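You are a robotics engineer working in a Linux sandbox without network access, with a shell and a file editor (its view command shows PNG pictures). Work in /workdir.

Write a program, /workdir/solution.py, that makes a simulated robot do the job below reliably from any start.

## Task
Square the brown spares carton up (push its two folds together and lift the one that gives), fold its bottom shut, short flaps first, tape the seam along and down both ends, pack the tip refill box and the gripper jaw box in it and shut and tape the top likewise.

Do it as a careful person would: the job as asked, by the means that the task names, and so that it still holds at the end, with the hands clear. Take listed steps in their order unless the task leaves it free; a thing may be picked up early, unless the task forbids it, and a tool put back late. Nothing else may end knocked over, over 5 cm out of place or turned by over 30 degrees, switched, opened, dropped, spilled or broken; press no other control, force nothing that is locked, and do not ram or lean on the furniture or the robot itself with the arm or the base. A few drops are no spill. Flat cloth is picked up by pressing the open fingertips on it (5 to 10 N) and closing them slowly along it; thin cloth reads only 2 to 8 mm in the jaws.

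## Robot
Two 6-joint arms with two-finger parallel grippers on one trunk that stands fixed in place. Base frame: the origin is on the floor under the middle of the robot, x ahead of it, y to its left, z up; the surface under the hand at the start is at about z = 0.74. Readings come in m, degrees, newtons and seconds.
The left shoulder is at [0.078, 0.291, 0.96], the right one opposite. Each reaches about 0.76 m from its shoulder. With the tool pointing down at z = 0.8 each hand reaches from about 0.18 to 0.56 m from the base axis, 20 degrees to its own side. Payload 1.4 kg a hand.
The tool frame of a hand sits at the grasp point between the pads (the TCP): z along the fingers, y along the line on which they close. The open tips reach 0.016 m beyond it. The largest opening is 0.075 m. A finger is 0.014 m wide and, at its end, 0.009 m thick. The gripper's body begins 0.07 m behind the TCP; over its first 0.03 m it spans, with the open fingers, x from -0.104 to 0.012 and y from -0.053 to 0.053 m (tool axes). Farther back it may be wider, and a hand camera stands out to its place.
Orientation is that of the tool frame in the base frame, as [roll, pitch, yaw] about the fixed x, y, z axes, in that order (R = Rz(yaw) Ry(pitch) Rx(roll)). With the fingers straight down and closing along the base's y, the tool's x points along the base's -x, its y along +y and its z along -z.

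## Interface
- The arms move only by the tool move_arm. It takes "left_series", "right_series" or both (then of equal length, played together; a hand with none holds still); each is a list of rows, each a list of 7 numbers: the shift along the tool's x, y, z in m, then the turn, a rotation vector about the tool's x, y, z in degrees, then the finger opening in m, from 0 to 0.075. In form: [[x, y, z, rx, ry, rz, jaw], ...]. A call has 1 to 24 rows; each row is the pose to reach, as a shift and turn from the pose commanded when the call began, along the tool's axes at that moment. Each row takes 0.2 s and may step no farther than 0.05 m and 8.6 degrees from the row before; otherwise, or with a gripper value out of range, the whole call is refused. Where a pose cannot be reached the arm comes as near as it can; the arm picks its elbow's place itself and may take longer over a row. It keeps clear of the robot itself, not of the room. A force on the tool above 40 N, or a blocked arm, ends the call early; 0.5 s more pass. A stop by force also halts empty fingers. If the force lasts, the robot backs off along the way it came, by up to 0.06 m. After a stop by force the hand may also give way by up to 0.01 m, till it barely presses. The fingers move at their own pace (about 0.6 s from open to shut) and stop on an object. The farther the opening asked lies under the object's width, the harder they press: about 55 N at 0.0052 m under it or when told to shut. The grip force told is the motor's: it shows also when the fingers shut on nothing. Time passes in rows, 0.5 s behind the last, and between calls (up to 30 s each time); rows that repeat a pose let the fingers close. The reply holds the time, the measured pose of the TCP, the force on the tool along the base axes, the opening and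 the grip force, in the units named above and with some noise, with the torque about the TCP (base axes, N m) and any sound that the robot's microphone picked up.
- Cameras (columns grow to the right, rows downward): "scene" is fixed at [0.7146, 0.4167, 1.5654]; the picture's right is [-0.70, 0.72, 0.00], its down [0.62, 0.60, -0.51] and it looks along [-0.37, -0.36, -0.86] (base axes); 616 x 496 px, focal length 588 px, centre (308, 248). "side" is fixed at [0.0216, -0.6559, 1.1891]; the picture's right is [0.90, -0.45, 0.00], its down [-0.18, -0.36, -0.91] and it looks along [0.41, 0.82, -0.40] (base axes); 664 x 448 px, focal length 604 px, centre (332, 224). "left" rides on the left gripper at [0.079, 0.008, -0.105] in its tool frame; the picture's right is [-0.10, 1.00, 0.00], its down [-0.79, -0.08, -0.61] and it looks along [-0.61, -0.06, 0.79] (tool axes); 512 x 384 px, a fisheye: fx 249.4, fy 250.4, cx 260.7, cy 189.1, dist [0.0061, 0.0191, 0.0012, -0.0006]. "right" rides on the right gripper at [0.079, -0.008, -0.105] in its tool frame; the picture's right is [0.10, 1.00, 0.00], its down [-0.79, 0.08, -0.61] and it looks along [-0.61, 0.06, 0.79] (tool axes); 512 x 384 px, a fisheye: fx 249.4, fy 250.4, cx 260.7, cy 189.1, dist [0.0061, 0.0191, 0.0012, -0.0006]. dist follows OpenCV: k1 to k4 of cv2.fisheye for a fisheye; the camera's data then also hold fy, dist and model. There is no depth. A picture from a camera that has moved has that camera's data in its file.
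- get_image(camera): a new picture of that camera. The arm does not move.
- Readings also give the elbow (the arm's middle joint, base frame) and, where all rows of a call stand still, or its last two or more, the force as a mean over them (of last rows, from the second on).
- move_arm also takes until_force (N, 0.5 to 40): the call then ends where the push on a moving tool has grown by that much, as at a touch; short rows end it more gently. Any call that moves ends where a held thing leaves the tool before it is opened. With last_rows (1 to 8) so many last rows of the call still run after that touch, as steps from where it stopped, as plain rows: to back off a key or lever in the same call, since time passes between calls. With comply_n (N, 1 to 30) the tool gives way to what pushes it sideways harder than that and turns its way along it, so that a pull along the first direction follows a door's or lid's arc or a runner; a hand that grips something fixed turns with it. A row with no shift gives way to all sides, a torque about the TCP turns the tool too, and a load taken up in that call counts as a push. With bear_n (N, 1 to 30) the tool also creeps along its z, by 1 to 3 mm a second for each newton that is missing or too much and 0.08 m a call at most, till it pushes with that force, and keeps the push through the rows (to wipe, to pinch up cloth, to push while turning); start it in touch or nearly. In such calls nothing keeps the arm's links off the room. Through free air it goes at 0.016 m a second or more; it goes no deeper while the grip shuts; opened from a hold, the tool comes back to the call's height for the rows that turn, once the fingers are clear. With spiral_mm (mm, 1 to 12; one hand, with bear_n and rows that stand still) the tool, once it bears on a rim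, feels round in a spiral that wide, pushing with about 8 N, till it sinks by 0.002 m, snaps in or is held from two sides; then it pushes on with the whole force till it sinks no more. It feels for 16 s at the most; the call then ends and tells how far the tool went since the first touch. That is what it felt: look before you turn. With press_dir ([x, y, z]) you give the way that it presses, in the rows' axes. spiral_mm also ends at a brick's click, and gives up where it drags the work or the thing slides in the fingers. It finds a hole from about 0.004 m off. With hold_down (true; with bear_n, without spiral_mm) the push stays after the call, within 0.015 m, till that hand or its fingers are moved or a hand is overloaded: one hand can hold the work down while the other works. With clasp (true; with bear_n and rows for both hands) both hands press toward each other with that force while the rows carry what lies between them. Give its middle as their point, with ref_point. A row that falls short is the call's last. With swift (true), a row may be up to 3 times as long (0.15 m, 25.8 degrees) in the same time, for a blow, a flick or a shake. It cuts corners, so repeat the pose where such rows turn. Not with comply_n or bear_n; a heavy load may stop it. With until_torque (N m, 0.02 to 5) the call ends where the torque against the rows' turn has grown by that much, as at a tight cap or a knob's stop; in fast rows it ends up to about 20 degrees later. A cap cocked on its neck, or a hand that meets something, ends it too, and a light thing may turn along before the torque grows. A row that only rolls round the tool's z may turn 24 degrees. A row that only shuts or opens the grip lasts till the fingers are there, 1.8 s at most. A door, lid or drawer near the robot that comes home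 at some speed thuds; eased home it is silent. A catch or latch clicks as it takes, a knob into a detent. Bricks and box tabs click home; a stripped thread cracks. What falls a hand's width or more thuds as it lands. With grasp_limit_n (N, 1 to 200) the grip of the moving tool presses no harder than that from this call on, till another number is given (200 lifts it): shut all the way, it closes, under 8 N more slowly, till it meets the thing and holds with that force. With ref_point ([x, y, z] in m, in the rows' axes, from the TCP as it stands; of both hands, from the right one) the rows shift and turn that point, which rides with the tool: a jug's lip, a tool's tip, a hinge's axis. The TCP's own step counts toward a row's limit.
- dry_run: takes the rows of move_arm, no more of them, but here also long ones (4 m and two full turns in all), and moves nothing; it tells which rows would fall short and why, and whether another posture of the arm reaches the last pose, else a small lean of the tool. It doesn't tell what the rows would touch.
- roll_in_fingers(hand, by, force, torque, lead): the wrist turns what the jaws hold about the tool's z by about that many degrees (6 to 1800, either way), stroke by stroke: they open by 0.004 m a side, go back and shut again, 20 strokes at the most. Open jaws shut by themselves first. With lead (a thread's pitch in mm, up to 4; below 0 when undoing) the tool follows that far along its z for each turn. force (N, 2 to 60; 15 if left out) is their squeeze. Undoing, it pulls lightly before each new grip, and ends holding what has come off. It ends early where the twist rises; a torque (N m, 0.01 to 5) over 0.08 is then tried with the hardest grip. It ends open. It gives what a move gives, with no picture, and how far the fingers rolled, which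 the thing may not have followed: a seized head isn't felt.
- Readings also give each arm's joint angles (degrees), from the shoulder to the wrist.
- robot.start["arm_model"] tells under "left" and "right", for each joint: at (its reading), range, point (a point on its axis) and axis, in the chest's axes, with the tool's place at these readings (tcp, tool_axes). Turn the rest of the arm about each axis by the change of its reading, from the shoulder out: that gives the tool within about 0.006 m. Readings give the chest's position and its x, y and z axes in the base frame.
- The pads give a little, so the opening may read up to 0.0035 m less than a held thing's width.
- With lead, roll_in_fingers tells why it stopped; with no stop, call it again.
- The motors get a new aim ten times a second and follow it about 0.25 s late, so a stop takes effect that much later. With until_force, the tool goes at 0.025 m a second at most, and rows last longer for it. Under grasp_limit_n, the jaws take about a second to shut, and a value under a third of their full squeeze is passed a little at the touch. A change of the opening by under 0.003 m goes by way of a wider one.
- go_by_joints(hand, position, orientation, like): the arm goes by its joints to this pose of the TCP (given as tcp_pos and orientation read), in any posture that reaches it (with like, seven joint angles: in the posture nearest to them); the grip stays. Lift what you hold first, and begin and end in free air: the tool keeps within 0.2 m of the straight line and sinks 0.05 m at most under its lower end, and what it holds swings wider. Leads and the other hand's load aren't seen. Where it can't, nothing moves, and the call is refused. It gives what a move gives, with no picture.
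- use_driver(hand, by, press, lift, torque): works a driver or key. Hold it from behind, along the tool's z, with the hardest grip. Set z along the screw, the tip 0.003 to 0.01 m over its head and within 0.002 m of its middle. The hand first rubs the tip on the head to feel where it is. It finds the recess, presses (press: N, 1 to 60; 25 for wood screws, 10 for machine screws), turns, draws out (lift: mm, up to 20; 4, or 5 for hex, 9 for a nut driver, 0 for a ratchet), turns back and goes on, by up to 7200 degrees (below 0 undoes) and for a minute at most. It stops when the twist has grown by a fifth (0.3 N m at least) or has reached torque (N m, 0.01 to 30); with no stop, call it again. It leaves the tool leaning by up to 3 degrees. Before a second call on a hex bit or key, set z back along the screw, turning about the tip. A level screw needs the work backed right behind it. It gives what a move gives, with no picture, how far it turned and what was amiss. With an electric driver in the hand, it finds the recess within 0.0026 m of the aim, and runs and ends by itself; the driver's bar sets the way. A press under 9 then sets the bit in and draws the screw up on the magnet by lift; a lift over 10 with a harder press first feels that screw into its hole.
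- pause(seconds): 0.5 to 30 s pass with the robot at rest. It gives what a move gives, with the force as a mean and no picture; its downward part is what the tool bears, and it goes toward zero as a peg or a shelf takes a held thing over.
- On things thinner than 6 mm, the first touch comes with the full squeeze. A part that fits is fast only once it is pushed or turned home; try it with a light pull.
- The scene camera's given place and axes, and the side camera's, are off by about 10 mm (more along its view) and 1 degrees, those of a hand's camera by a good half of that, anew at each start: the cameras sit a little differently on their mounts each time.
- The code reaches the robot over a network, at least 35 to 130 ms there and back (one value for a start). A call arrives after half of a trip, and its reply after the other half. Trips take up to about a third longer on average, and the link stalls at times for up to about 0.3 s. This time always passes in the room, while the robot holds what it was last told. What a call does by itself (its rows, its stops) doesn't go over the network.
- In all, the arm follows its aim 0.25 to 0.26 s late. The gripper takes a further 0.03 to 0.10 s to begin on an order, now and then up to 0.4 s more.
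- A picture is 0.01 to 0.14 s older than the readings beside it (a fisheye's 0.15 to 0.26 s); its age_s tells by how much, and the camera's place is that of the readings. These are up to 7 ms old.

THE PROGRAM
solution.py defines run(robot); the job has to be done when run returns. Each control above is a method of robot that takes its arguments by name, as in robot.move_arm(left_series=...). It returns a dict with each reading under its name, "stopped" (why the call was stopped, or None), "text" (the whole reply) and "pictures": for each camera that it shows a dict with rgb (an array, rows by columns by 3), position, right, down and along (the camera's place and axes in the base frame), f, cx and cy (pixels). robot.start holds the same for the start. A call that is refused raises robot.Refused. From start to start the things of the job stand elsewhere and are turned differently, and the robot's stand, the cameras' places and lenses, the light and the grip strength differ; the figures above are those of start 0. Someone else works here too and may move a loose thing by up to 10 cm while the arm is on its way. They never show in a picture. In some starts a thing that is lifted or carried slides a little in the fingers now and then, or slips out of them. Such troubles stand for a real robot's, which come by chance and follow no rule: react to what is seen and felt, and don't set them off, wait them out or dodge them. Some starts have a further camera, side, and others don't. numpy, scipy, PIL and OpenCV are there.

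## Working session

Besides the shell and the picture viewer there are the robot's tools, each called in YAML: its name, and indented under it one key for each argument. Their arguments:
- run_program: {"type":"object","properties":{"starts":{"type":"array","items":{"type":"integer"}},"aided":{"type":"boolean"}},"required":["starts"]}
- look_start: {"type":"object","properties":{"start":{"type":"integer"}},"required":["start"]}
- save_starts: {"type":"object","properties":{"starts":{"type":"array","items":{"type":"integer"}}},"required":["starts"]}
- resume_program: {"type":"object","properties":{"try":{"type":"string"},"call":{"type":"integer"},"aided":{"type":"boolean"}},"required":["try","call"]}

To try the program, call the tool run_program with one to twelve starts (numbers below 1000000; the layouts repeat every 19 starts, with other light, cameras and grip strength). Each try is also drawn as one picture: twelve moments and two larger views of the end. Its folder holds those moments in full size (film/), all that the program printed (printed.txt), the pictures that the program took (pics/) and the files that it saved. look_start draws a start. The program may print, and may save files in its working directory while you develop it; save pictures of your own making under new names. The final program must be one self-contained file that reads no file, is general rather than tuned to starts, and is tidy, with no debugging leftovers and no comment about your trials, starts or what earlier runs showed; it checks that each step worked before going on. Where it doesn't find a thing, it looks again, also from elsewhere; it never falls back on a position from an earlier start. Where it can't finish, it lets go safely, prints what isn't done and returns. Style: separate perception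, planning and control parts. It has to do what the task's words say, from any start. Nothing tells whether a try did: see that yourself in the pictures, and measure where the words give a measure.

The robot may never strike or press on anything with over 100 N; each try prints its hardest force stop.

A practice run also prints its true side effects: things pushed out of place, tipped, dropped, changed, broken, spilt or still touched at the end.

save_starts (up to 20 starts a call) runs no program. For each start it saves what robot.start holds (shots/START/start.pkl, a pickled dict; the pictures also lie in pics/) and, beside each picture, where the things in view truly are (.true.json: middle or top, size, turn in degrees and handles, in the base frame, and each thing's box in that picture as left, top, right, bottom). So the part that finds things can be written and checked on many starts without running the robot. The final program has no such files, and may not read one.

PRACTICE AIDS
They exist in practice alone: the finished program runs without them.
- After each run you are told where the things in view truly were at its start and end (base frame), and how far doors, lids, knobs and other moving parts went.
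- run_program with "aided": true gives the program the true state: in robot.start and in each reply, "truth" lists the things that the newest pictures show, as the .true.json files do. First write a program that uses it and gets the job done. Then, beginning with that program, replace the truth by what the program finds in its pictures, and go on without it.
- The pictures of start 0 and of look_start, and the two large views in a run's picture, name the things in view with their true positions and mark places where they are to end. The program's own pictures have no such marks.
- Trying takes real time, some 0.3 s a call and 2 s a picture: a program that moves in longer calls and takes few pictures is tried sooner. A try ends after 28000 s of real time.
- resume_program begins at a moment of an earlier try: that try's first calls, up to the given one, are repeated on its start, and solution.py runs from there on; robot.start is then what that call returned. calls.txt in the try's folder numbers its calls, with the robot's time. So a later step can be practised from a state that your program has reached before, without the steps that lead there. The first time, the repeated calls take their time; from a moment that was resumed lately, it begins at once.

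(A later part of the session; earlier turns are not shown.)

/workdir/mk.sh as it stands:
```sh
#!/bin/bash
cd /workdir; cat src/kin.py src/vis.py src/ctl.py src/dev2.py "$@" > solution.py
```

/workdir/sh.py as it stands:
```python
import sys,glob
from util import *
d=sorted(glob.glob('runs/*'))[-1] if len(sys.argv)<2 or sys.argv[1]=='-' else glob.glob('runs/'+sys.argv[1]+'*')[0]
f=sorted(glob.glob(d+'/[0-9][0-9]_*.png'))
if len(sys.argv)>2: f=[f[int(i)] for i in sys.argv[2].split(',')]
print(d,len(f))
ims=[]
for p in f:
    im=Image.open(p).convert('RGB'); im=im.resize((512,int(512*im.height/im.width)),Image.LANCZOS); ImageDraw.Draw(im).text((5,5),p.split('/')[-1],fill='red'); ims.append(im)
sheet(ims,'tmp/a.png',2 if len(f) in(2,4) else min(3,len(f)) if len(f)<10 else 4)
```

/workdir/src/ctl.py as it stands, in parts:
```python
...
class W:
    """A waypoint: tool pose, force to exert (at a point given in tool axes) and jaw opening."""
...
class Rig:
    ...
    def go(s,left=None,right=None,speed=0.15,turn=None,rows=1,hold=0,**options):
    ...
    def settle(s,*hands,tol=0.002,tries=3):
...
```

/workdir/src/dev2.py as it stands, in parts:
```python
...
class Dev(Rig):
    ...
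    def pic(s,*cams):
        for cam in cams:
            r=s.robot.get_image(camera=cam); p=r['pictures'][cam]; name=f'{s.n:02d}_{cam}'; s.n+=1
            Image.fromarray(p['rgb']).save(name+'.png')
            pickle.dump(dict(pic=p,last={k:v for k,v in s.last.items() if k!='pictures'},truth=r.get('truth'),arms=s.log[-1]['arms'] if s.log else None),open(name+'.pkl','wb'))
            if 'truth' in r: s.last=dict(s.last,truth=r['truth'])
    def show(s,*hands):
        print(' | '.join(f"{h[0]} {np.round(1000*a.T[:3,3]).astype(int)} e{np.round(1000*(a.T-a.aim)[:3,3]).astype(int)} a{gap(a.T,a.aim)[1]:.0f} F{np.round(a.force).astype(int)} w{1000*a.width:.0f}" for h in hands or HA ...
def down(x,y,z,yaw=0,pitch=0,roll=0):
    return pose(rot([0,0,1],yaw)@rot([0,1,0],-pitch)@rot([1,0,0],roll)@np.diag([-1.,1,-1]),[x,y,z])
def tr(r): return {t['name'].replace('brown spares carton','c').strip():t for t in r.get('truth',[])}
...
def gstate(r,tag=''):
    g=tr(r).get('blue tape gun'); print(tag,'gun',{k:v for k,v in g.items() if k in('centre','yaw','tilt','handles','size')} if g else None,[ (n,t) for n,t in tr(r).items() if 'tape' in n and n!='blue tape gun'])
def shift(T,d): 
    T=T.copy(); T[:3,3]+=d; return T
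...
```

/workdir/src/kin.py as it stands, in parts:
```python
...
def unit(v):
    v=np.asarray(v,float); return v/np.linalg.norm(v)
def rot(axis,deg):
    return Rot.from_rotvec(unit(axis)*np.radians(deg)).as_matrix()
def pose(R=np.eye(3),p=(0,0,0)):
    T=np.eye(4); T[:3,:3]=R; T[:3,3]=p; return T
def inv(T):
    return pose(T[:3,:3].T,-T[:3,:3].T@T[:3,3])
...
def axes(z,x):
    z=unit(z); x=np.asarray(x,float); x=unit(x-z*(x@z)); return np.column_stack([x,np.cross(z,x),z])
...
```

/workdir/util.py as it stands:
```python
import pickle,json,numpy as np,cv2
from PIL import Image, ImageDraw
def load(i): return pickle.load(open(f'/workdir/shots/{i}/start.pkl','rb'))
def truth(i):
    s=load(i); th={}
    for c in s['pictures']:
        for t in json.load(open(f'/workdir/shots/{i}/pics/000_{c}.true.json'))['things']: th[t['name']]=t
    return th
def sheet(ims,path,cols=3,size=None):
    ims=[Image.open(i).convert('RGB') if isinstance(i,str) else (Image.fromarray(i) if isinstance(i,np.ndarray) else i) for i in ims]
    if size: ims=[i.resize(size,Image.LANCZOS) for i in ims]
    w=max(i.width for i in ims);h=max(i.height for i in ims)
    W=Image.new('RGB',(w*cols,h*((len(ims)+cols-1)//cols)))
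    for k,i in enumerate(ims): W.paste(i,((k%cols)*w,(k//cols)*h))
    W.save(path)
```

View /workdir/tmp/a.png

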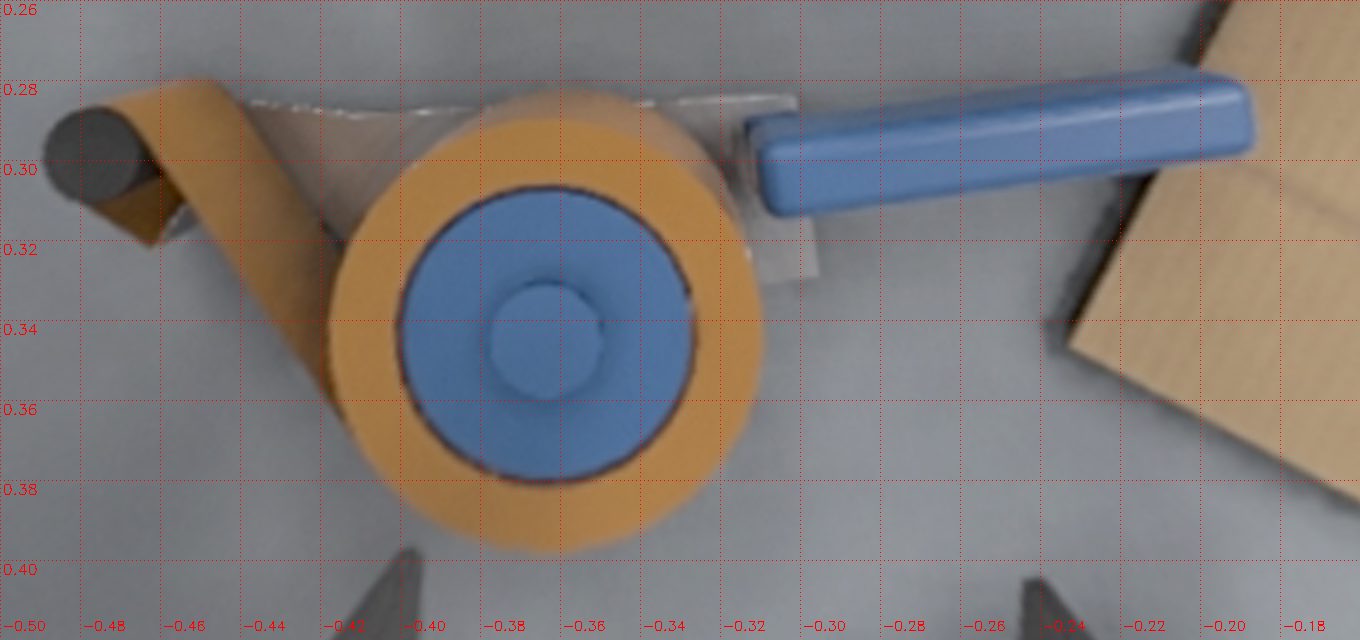

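```bash
cd /workdir
cat >> src/dev2.py <<'E'
def gun_grasp(tilt=20,along=0.195):
    h=unit([-0.113,0.994,0]); p=np.array([0.007,0.167,-0.003])+h*(along-0.167); s,k=np.sin(np.radians(tilt)),np.cos(np.radians(tilt))
    return pose(axes(-Z*k-h*s,-h),p)
def gun_up(p,lean=0,yaw=0):
    "roller at p, leading toward +y (yaw 0); lean>0: handle toward leading side"
    return pose(rot(Z,yaw)@rot([1,0,0],-lean)@np.column_stack([[0,-1,0],[0,0,1],[-1,0,0]]),p)
E
cat > exp5.py <<'E'
def run(robot):
    d=Dev(robot); t=tr(robot.start); G=pose(p=np.array(t['blue tape gun']['centre'])+[-0.031,-0.147,0]); g=gun_grasp()
    d.go(down(0.36,-0.03,0.90,yaw=-80,pitch=15),W(shift(G@g,0.08*Z),jaw=0.05)); d.go(right=G@g,speed=0.08); d.settle('right'); d.show('right')
    d.go(right=W(jaw=0.0),rows=5); d.show('right'); d.pic('right')
    d.go(right=shift(G@g,0.15*Z),speed=0.1); d.show('right'); d.pic('scene'); gstate(d.last)
    U=lambda y,z,lean=20: gun_up([0.42,y,0.7525+z],lean)@g
    d.go(right=[shift(G@g,[0.03,-0.05,0.25]),U(-0.42,0.06)]); d.show('right'); d.pic('scene','left'); gstate(d.last)
    d.go(right=W(U(-0.42,0),-4*Z,at=inv(g)[:3,3]),speed=0.04); d.show('right')
    for y in(-0.37,-0.32,-0.27):
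        d.go(right=W(U(y,0),-4*Z,at=inv(g)[:3,3]),speed=0.04); d.show('right'); gstate(d.last)
    d.pic('scene','left')
    d.go(right=U(-0.27,0.05),speed=0.04); d.show('right'); d.pic('scene','left'); gstate(d.last)
E
./mk.sh exp5.py; python3 mock.py 1 | grep -v '^[ 0-9lr]' | tail -8
```

```text
mock ok 13 26.5
```

run_program:
  starts: [1]
  aided: true

```text
start 1: the program ran to its end; ended at 29 s after 21 calls; force stops 0; side effects: spares gun is still touched; picture: runs/012_start1/film.png
truly, at the start (base frame, m): brown spares carton middle [0.455, 0.088, 0.742], turned -106.0 degrees; tip refill box middle [0.516, 0.347, 0.761], turned 1.0 degrees; brown spares carton inside top [0.412, 0.1, 0.813], turned -106.0 degrees; gripper jaw box middle [0.578, -0.242, 0.758], turned -132.0 degrees; blue tape gun middle [0.38, -0.329, 0.769], turned -82.0 degrees; brown spares carton right wall middle [0.407, -0.081, 0.744], turned to 2.0 degrees (shut 90.0, open 0.0); brown spares carton right bottom flap middle [0.328, -0.058, 0.744], turned to -0.0 degrees (shut 90.0, open 0.0); brown spares carton right top flap middle [0.486, -0.103, 0.744], turned to -0.0 degrees (shut 90.0, open 0.0); brown spares carton back wall middle [0.417, -0.047, 0.751], turned to 178.0 degrees (shut 90.0, open 0.0); brown spares carton back bottom flap middle [0.334, -0.023, 0.751], turned to 0.0 degrees (shut 90.0, open 0.0); brown spares carton left bottom flap middle [0.385, 0.144, 0.748], turned to 0.0 degrees (shut 90.0, open 0.0)
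truly, at the end (base frame, m): brown spares carton middle [0.455, 0.088, 0.742], turned -106.0 degrees; tip refill box middle [0.516, 0.347, 0.761], turned 1.0 degrees; brown spares carton inside top [0.412, 0.1, 0.813], turned -106.0 degrees; gripper jaw box middle [0.578, -0.242, 0.758], turned -132.0 degrees; blue tape gun middle [0.382, -0.295, 0.815], turned -138.0 degrees; brown spares carton back bottom flap middle [0.334, -0.023, 0.751], turned to 0.0 degrees (shut 90.0, open 0.0); brown spares carton right bottom flap middle [0.328, -0.058, 0.744], turned to -0.0 degrees (shut 90.0, open 0.0); brown spares carton back wall middle [0.417, -0.047, 0.751], turned to 178.0 degrees (shut 90.0, open 0.0); brown spares carton right wall middle [0.407, -0.081, 0.744], turned to 2.0 degrees (shut 90.0, open 0.0); brown spares carton right top flap middle [0.486, -0.103, 0.744], turned to -0.0 degrees (shut 90.0, open 0.0); brown spares carton back top flap middle [0.5, -0.071, 0.751], turned to 0.0 degrees (shut 90.0, open 0.0); brown spares carton front bottom flap middle [0.372, 0.111, 0.742], turned to 0.0 degrees (shut 90.0, open 0.0); brown spares carton left bottom flap middle [0.385, 0.144, 0.748], turned to 0.0 degrees (shut 90.0, open 0.0); brown spares carton left wall middle [0.464, 0.121, 0.748], turned to 2.0 degrees (shut 90.0, open 0.0); brown spares carton front top flap middle [0.538, 0.064, 0.742], turned to 0.0 degrees (shut 90.0, open 0.0); brown spares carton left top flap middle [0.544, 0.099, 0.748], turned to 0.0 degrees (shut 90.0, open 0.0)
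truly, parts that move: brown spares carton right wall turns from 90 (shut) to 0 (open) degrees: 2 at the start, 2 to 2 on the way, 2 at the end; brown spares carton right bottom flap turns from 90 (shut) to 0 (open) degrees: -0 at the start, -0 to -0 on the way, -0 at the end; brown spares carton right top flap turns from 90 (shut) to 0 (open) degrees: -0 at the start, -0 to -0 on the way, -0 at the end; brown spares carton back wall turns from 90 (shut) to 0 (open) degrees: 178 at the start, 178 to 178 on the way, 178 at the end; brown spares carton back bottom flap turns from 90 (shut) to 0 (open) degrees: 0 at the start, 0 to 0 on the way, 0 at the end; brown spares carton left bottom flap turns from 90 (shut) to 0 (open) degrees: 0 at the start, 0 to 0 on the way, 0 at the end; brown spares carton back top flap turns from 90 (shut) to 0 (open) degrees: 0 at the start, 0 to 0 on the way, 0 at the end; brown spares carton front bottom flap turns from 90 (shut) to 0 (open) degrees: 0 at the start, 0 to 0 on the way, 0 at the end
['right hand out of reach, approached as far as the arm can: row 1 (row 1: the arm would meet the other arm; short by 0.004 m and 1.0 degrees)']
['right hand out of reach, approached as far as the arm can: row 1 (row 1: the arm would meet the other arm; short by 0.007 m and 2.0 degrees)']
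r [ 354 -281  764] e[ 1  0 -2] a1 F[ 0 -2  1] w50
r [ 355 -280  764] e[ 2  1 -2] a1 F[-1 -2  1] w22
['right hand out of reach, approached as far as the arm can: row 1 (row 1: the arm would meet the other arm; short by 0.03 m and 3.0 degrees)']
r [ 355 -280  764] e[   2    1 -152] a1 F[-1 -2  1] w22
 gun {'centre': [0.382, -0.329, 0.769], 'size': [0.307, 0.125, 0.058], 'yaw': -84.0, 'tilt': 0, 'handles': [[0.354, -0.238, 0.769]]} []
r [ 433 -384  865] e[  10  -27 -132] a18 F[-2 -2 13] w26
 gun {'centre': [0.407, -0.424, 0.859], 'size': [0.307, 0.125, 0.058], 'yaw': -134.0, 'tilt': 68, 'handles': [[0.465, -0.353, 0.884]]} []
['right hand out of reach, approached as far as the arm can: row 4 (row 4: joint 4 at its end (1 is at the shoulder); short by 0.013 m and 0.0 degrees)']
r [ 435 -381  829] e[  12  -24 -108] a16 F[ 2  1 20] w27
r [ 436 -334  831] e[  13  -27 -106] a19 F[ 2 -2 14] w27
 gun {'centre': [0.405, -0.375, 0.832], 'size': [0.307, 0.125, 0.058], 'yaw': -135.0, 'tilt': 64, 'handles': [[0.467, -0.303, 0.837]]} []
r [ 423 -291  816] e[   0  -34 -121] a21 F[ 3 -5 11] w27
 gun {'centre': [0.39, -0.334, 0.822], 'size': [0.307, 0.125, 0.058], 'yaw': -137.0, 'tilt': 63, 'handles': [[0.454, -0.264, 0.82]]} []
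['right hand out of reach, approached as far as the arm can: row 7 (row 7: the arm would meet the other arm; short by 0.004 m and 0.0 degrees)']
r [ 415 -252  806] e[  -8  -45 -131] a23 F[ 1 -5 11] w27
 gun {'centre': [0.382, -0.296, 0.816], 'size': [0.307, 0.125, 0.058], 'yaw': -138.0, 'tilt': 63, 'handles': [[0.447, -0.227, 0.809]]} []
['right hand out of reach, approached as far as the arm can: row 1 (row 1: the arm would meet the other arm; short by 0.022 m and 3.0 degrees)']
r [ 414 -252  805] e[  -9  -45 -182] a23 F[ 2 -4 12] w27
 gun {'centre': [0.382, -0.295, 0.815], 'size': [0.307, 0.125, 0.058], 'yaw': -138.0, 'tilt': 63, 'handles': [[0.447, -0.226, 0.808]]} []
```

```bash
cd /workdir; python3 sh.py
```

```text
runs/012_start1 8
```

View /workdir/tmp/a.png

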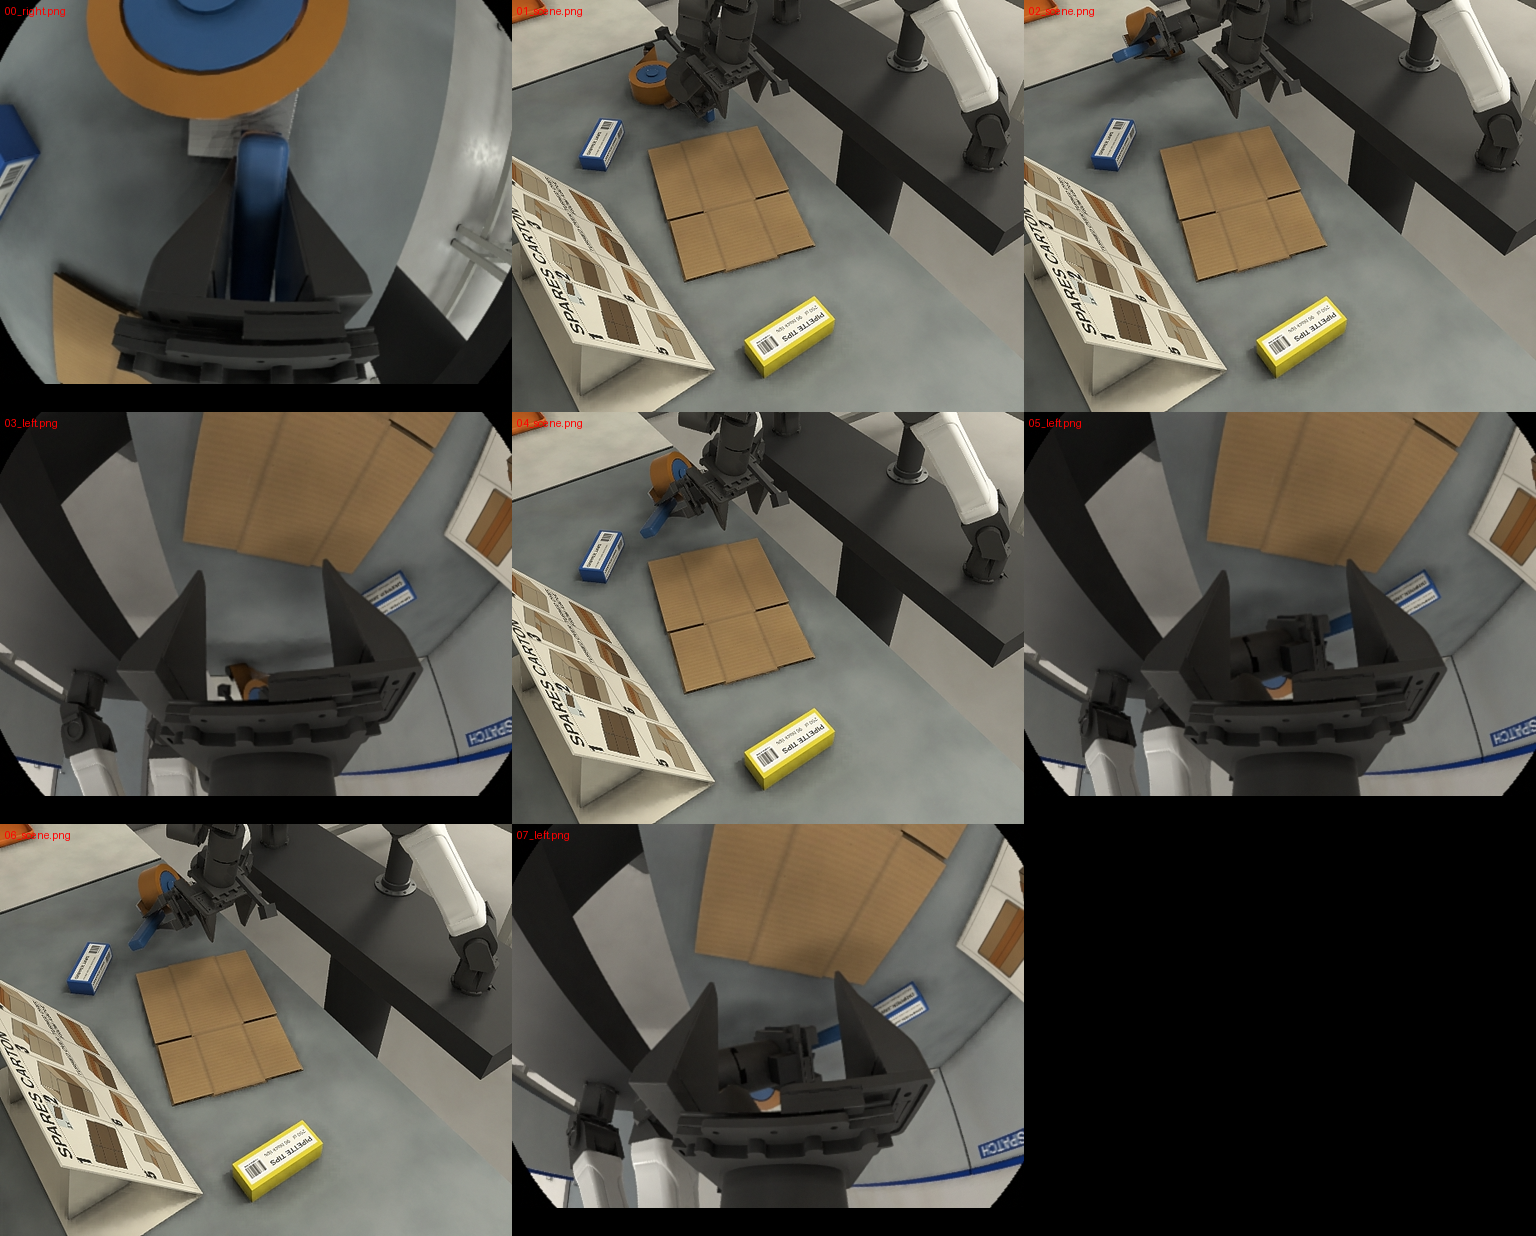

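```bash
cd /workdir; ls; ls runs; wc -l src/*.py *.py
```

```text
cal.py
cal2.py
exp1.py
exp2.py
exp2_sq.py
exp3.py
exp4.py
exp5.py
fitf.py
fitk.py
lg.py
mk.sh
mock.py
pics
runs
sh.py
shots
solution.py
src
start0
tmp
util.py
002_start0
003_start17
004_start17
005_start17
006_start13
007_start13
008_start1
008_start12
009_start1
009_start12
010_start13
011_start13
012_start1
   82 src/ctl.py
   93 src/dev.py
   49 src/dev2.py
   43 src/kin.py
   30 src/vis.py
   39 cal.py
   28 cal2.py
   14 exp1.py
   28 exp2.py
   28 exp2_sq.py
   15 exp3.py
   13 exp4.py
   12 exp5.py
   17 fitf.py
   21 fitk.py
   11 lg.py
   26 mock.py
   10 sh.py
  216 solution.py
   15 util.py
  790 total
```

```bash
cd /workdir; cat src/kin.py src/vis.py src/ctl.py src/dev2.py
```

```text
import numpy as np
from scipy.spatial.transform import Rotation as Rot

def unit(v):
    v=np.asarray(v,float); return v/np.linalg.norm(v)
def rot(axis,deg):
    return Rot.from_rotvec(unit(axis)*np.radians(deg)).as_matrix()
def pose(R=np.eye(3),p=(0,0,0)):
    T=np.eye(4); T[:3,:3]=R; T[:3,3]=p; return T
def inv(T):
    return pose(T[:3,:3].T,-T[:3,:3].T@T[:3,3])
def rotvec(R): return Rot.from_matrix(R).as_rotvec()
def rpy(R): return Rot.from_matrix(R).as_euler('xyz',degrees=True)
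def from_rpy(a): return Rot.from_euler('xyz',a,degrees=True).as_matrix()
def axes(z,x):
    z=unit(z); x=np.asarray(x,float); x=unit(x-z*(x@z)); return np.column_stack([x,np.cross(z,x),z])
J=[0,1,3,4,5,6]
class Kin:
    def __init__(s,model,chest):
        s.at=np.array(model['at'])[J]; s.range=np.array(model['range'])[J]
        s.point=np.array(model['point'])[J]+chest; s.axis=np.array([unit(a) for a in np.array(model['axis'])[J]])
        A=np.array(model['tool_axes']); s.tool=pose(axes(A[2],A[0]),np.array(model['tcp'])+chest)
        s.K=[np.array([[0,-a[2],a[1]],[a[2],0,-a[0]],[-a[1],a[0],0]]) for a in s.axis]
    def chain(s,q):
        R=np.eye(3);p=np.zeros(3);P=[];A=[]
        for i in range(6):
            P.append(R@s.point[i]+p);A.append(R@s.axis[i])
            t=np.radians(q[i]-s.at[i]);K=s.K[i];r=np.eye(3)+np.sin(t)*K+(1-np.cos(t))*K@K
            p=p+R@(s.point[i]-r@s.point[i]);R=R@r
        return pose(R,p)@s.tool,np.array(P),np.array(A)
    def fk(s,q): return s.chain(q)[0]
    def jac(s,q):
        T,P,A=s.chain(q); return T,np.vstack([np.cross(A,T[:3,3]-P).T,A.T])
    def ik(s,T,q0,n=60):
        q=np.array(q0,float)
        for _ in range(n):
            F,Jm=s.jac(q); e=np.r_[T[:3,3]-F[:3,3],0.2*rotvec(T[:3,:3]@F[:3,:3].T)]
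            if np.linalg.norm(e)<1e-4: break
            Jm[3:]*=0.2
            d=np.degrees(np.linalg.solve(Jm.T@Jm+1e-4*np.eye(6),Jm.T@e)); d*=min(1,20/max(abs(d).max(),1e-9))
            q=np.clip(q+d,s.range[:,0],s.range[:,1])
        return q,np.linalg.norm(e)
    def margin(s,q): return min((q-s.range[:,0]).min(),(s.range[:,1]-q).min())
import cv2
class Cam:
    def __init__(s,p,T=None):
        s.rgb=p['rgb']; s.fx=p['f']; s.fy=p.get('fy',p['f']); s.c=np.array([p['cx'],p['cy']]); s.k=np.array(p['dist']) if 'dist' in p else None
        s.T=pose(axes(p['along'],p['right']),p['position']) if T is None else T
    def project(s,P,T=None):
        T=s.T if T is None else T
        X=(np.atleast_2d(P)-T[:3,3])@T[:3,:3]
        if s.k is None: n=X[:,:2]/np.maximum(X[:,2:],1e-3)
        else:
            r=np.hypot(X[:,0],X[:,1])+1e-12; t=np.minimum(np.arctan2(r,X[:,2]),1.7); t2=t*t
            n=X[:,:2]*(t*(1+t2*(s.k[0]+t2*(s.k[1]+t2*(s.k[2]+t2*s.k[3]))))/r)[:,None]
        return n*[s.fx,s.fy]+s.c
    def rays(s,px,T=None):
        T=s.T if T is None else T
        n=(np.atleast_2d(px)-s.c)/[s.fx,s.fy]
        if s.k is None: X=np.c_[n,np.ones(len(n))]; X/=np.linalg.norm(X,axis=1)[:,None]
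        else:
            r=np.hypot(n[:,0],n[:,1])+1e-12; t=r.copy()
            for _ in range(8): t2=t*t; t=r/(1+t2*(s.k[0]+t2*(s.k[1]+t2*(s.k[2]+t2*s.k[3]))))
            X=np.c_[n*(np.sin(t)/r)[:,None],np.cos(t)]
        return X@T[:3,:3].T
    def on_plane(s,px,z,T=None):
        T=s.T if T is None else T
        d=s.rays(px,T); return T[:3,3]+d*((z-T[2,3])/d[:,2])[:,None]
def sample(img,px):
    from scipy.ndimage import map_coordinates
    return map_coordinates(img,[px[...,1],px[...,0]],order=1,mode='nearest')
def twist(x): return pose(Rot.from_rotvec(x[3:6]).as_matrix(),x[:3])
def apply(T,P): return np.asarray(P)@T[:3,:3].T+T[:3,3]
HANDS=('left','right')
STIFFNESS=np.array([75.,85,80,10,12,10])
FRICTION=np.array([0.35,1.1,1.0,1.35,1.15,1.35])
class W:
    """A waypoint: tool pose, force to exert (at a point given in tool axes) and jaw opening."""
    def __init__(s,T=None,F=(0,0,0),jaw=None,at=(0,0,0.012),M=(0,0,0)):
        s.T=T; s.F=np.asarray(F,float); s.jaw=jaw; s.at=np.asarray(at,float); s.M=np.asarray(M,float)
def between(A,B,f):
    return pose(A[:3,:3]@Rot.from_rotvec(f*rotvec(A[:3,:3].T@B[:3,:3])).as_matrix(),A[:3,3]+f*(B[:3,3]-A[:3,3]))
def gap(A,B): return np.linalg.norm(A[:3,3]-B[:3,3]),np.degrees(np.linalg.norm(rotvec(A[:3,:3].T@B[:3,:3])))
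class Arm:
    def __init__(s,name,kin,reply):
        s.name=name; s.kin=kin; s.offset=np.zeros(6); s.read(reply); s.jaw=min(0.075,s.width); s.resync()
    def read(s,r):
        n=s.name; s.q=np.array(r[n+'_joint angles'])[J]; s.raw=pose(from_rpy(r[n+'_orientation']),r[n+'_tcp_pos'])
        s.force=np.array(r[n+'_ft_force']); s.width=r[n+'_grip_width']
        s.q=s.kin.ik(s.raw,s.q,3)[0]
    @property
    def T(s): return s.kin.fk(s.q+s.offset)
    def resync(s):
        s.cmd=s.raw.copy(); s.aim=s.T; s.q_aim=s.q.copy(); s.way=np.zeros(6); s.wrench=np.zeros(6); s.trim=np.zeros(6)
    def command(s,T,wrench):
        q,miss=s.kin.ik(T,s.q_aim+s.offset); q=q-s.offset
        s.way=np.clip(s.way+(q-s.q_aim)/0.4,-1,1); s.q_aim=q; s.aim=T; s.wrench=wrench; s.miss=max(s.miss,miss)
        bend=np.degrees(s.kin.jac(q)[1].T@wrench/STIFFNESS)
        return s.kin.fk(np.clip(q+bend+FRICTION*s.way+s.trim,s.kin.range[:,0]+0.5,s.kin.range[:,1]-0.5))
class Rig:
    def __init__(s,robot,start=None):
        s.robot=robot; s.last=robot.start; start=start or robot.start
        s.arm={h:Arm(h,Kin(start['arm_model'][h],np.array(start['chest position'])),s.last) for h in HANDS}
    def take(s,reply):
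        s.last=reply
        for a in s.arm.values(): a.read(reply)
    def go(s,left=None,right=None,speed=0.15,turn=None,rows=1,hold=0,**options):
        paths={h:[w if isinstance(w,W) else W(w) for w in (p if isinstance(p,list) else [p])] for h,p in(('left',left),('right',right)) if p is not None}
        step=0.2*speed; turn=turn or min(6.0,max(2.0,200*step)); plan={h:[] for h in paths}
        for h in paths: s.arm[h].miss=0
        for i in range(max(map(len,paths.values()))):
            legs={}; n=rows
            for h,p in paths.items():
                a=s.arm[h]; w=p[min(i,len(p)-1)]; T=a.aim if w.T is None else w.T
                wrench=np.r_[w.F,np.cross(T[:3,:3]@w.at,w.F)+w.M]; legs[h]=(a.aim,T,a.wrench,wrench); d,r=gap(a.aim,T)
                n=max(n,int(np.ceil(d/step-0.01)),int(np.ceil(r/turn-0.01)),int(np.ceil(np.linalg.norm((wrench-a.wrench)[:3])/4)))
                if w.jaw is not None: a.jaw=w.jaw
                if d>0.004 or r>2: a.trim=np.zeros(6)
            for h,(A,B,wa,wb) in legs.items():
                plan[h]+=[(s.arm[h].command(between(A,B,k/n),wa+(wb-wa)*k/n),s.arm[h].jaw) for k in range(1,n+1)]
        for h in plan:
            plan[h]+=[plan[h][-1]]*hold
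            if s.arm[h].miss>0.004: print('out of reach',h,round(s.arm[h].miss,3),s.arm[h].q_aim.round())
        return s.play(plan,**options)
    def play(s,plan,**options):
        fine={h:[] for h in plan}; before={h:s.arm[h].cmd for h in plan}
        for i in range(len(next(iter(plan.values())))):
            n=max(int(max(d/0.047,r/8.2))+1 for d,r in(gap(before[h],plan[h][i][0]) for h in plan))
            for h in plan:
                T,jaw=plan[h][i]; fine[h]+=[(between(before[h],T,k/n),jaw) for k in range(1,n+1)]; before[h]=T
        total=len(next(iter(fine.values())))
        for i in range(0,total,24):
            series={}
            for h in fine:
                back=inv(s.arm[h].cmd)
                series[h+'_series']=[[*map(float,(back@T)[:3,3]),*map(float,np.degrees(rotvec((back@T)[:3,:3]))),float(jaw)] for T,jaw in fine[h][i:i+24]]
                s.arm[h].cmd=fine[h][i:i+24][-1][0]
            reply=s.robot.move_arm(**series,**options)
            if reply['stopped']:
                print('STOP',reply['stopped'][:200])
                for h in fine: s.arm[h].read(reply); s.arm[h].resync()
                s.take(reply); return False
            s.take(reply)
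        return True
    def settle(s,*hands,tol=0.002,tries=3):
        for _ in range(tries):
            off=[h for h in hands if gap(s.arm[h].T@pose(p=(0,0,0.014)),s.arm[h].aim@pose(p=(0,0,0.014)))[0]>tol]
            if not off: return
            plan={}
            for h in off:
                a=s.arm[h]; e=a.q_aim-a.q; move=abs(e)>[0.12,0.15,0.15,0.3,0.3,0.6]
                a.trim=np.where(move,np.where(np.sign(e)*a.way>0.9,a.trim+0.7*e,0),a.trim); a.way=np.where(move,np.sign(e),a.way)
                plan[h]=[(a.command(a.aim,a.wrench),a.jaw)]
            s.play(plan)
    def pause(s,t): s.take(s.robot.pause(seconds=t))
import pickle,time,glob,copy
from PIL import Image
np.set_printoptions(precision=3,suppress=True,linewidth=170)
KEEP=('cmd','aim','q_aim','way','wrench','trim','jaw','offset')
class Dev(Rig):
    def __init__(s,robot):
        Rig.__init__(s,robot,robot.start if 'arm_model' in robot.start else pickle.load(open('/workdir/shots/0/start.pkl','rb'))); s.log=[]; s.n=0; s.mem={}
        if s.last['t']>0:
            e=[e for e in pickle.load(open(f'/workdir/runs/{RESUME}/log.pkl','rb')) if e['t']<=s.last['t']+0.05][-1]
            for h in HANDS: s.arm[h].__dict__.update(e['arms'][h])
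            s.mem=e['mem']; s.log=[e]
    def take(s,r):
        Rig.take(s,r)
        s.log.append(dict(arms={h:{k:copy.copy(getattr(s.arm[h],k)) for k in KEEP} for h in HANDS},mem=copy.deepcopy(s.mem),cmd={h:s.arm[h].aim for h in HANDS},**{k:v for k,v in r.items() if k!='pictures'})); pickle.dump(s.log,open('log.pkl','wb'))
        x=[l for l in r['text'].split('\n') if not l.startswith(('left_','right_','chest','t:','left joints','right joints','stop'))]
        if x: print(x)
    def pic(s,*cams):
        for cam in cams:
            r=s.robot.get_image(camera=cam); p=r['pictures'][cam]; name=f'{s.n:02d}_{cam}'; s.n+=1
            Image.fromarray(p['rgb']).save(name+'.png')
            pickle.dump(dict(pic=p,last={k:v for k,v in s.last.items() if k!='pictures'},truth=r.get('truth'),arms=s.log[-1]['arms'] if s.log else None),open(name+'.pkl','wb'))
            if 'truth' in r: s.last=dict(s.last,truth=r['truth'])
    def show(s,*hands):
        print(' | '.join(f"{h[0]} {np.round(1000*a.T[:3,3]).astype(int)} e{np.round(1000*(a.T-a.aim)[:3,3]).astype(int)} a{gap(a.T,a.aim)[1]:.0f} F{np.round(a.force).astype(int)} w{1000*a.width:.0f}" for h in hands or HANDS for a in [s.arm[h]]))
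def down(x,y,z,yaw=0,pitch=0,roll=0):
    return pose(rot([0,0,1],yaw)@rot([0,1,0],-pitch)@rot([1,0,0],roll)@np.diag([-1.,1,-1]),[x,y,z])
def tr(r): return {t['name'].replace('brown spares carton','c').strip():t for t in r.get('truth',[])}
def cstate(r,tag=''):
    t=tr(r); s=tag
    if 'c' in t: s+=f" C{t['c']['centre']} y{t['c']['yaw']:.0f} t{t['c']['tilt']}"
    for n in('right wall','left wall'):
        if 'c '+n in t: s+=f" {n[0]}w{t['c '+n]['now']:.0f}"
    for e in('bottom','top'):
        s+=' '+e[0].upper()+':'+','.join(f"{n[0]}{t[k]['now']:.0f}" for n in('left','right','front','back') for k in [f'c {n} {e} flap'] if k in t)
    print(s)
def gstate(r,tag=''):
    g=tr(r).get('blue tape gun'); print(tag,'gun',{k:v for k,v in g.items() if k in('centre','yaw','tilt','handles','size')} if g else None,[ (n,t) for n,t in tr(r).items() if 'tape' in n and n!='blue tape gun'])
def shift(T,d): 
    T=T.copy(); T[:3,3]+=d; return T
def tip(p,z,x,ext=0.016):
    R=axes(z,x); return pose(R,np.asarray(p,float)-ext*R[:,2])
Z=np.array([0,0,1.])
def txt(r): print([l for l in r['text'].split('\n') if not l.startswith(('left','right','chest','t:'))])
def gun_grasp(tilt=20,along=0.195):
    h=unit([-0.113,0.994,0]); p=np.array([0.007,0.167,-0.003])+h*(along-0.167); s,k=np.sin(np.radians(tilt)),np.cos(np.radians(tilt))
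    return pose(axes(-Z*k-h*s,-h),p)
def gun_up(p,lean=0,yaw=0):
    "roller at p, leading toward +y (yaw 0); lean>0: handle toward leading side"
    return pose(rot(Z,yaw)@rot([1,0,0],-lean)@np.column_stack([[0,-1,0],[0,0,1],[-1,0,0]]),p)
```

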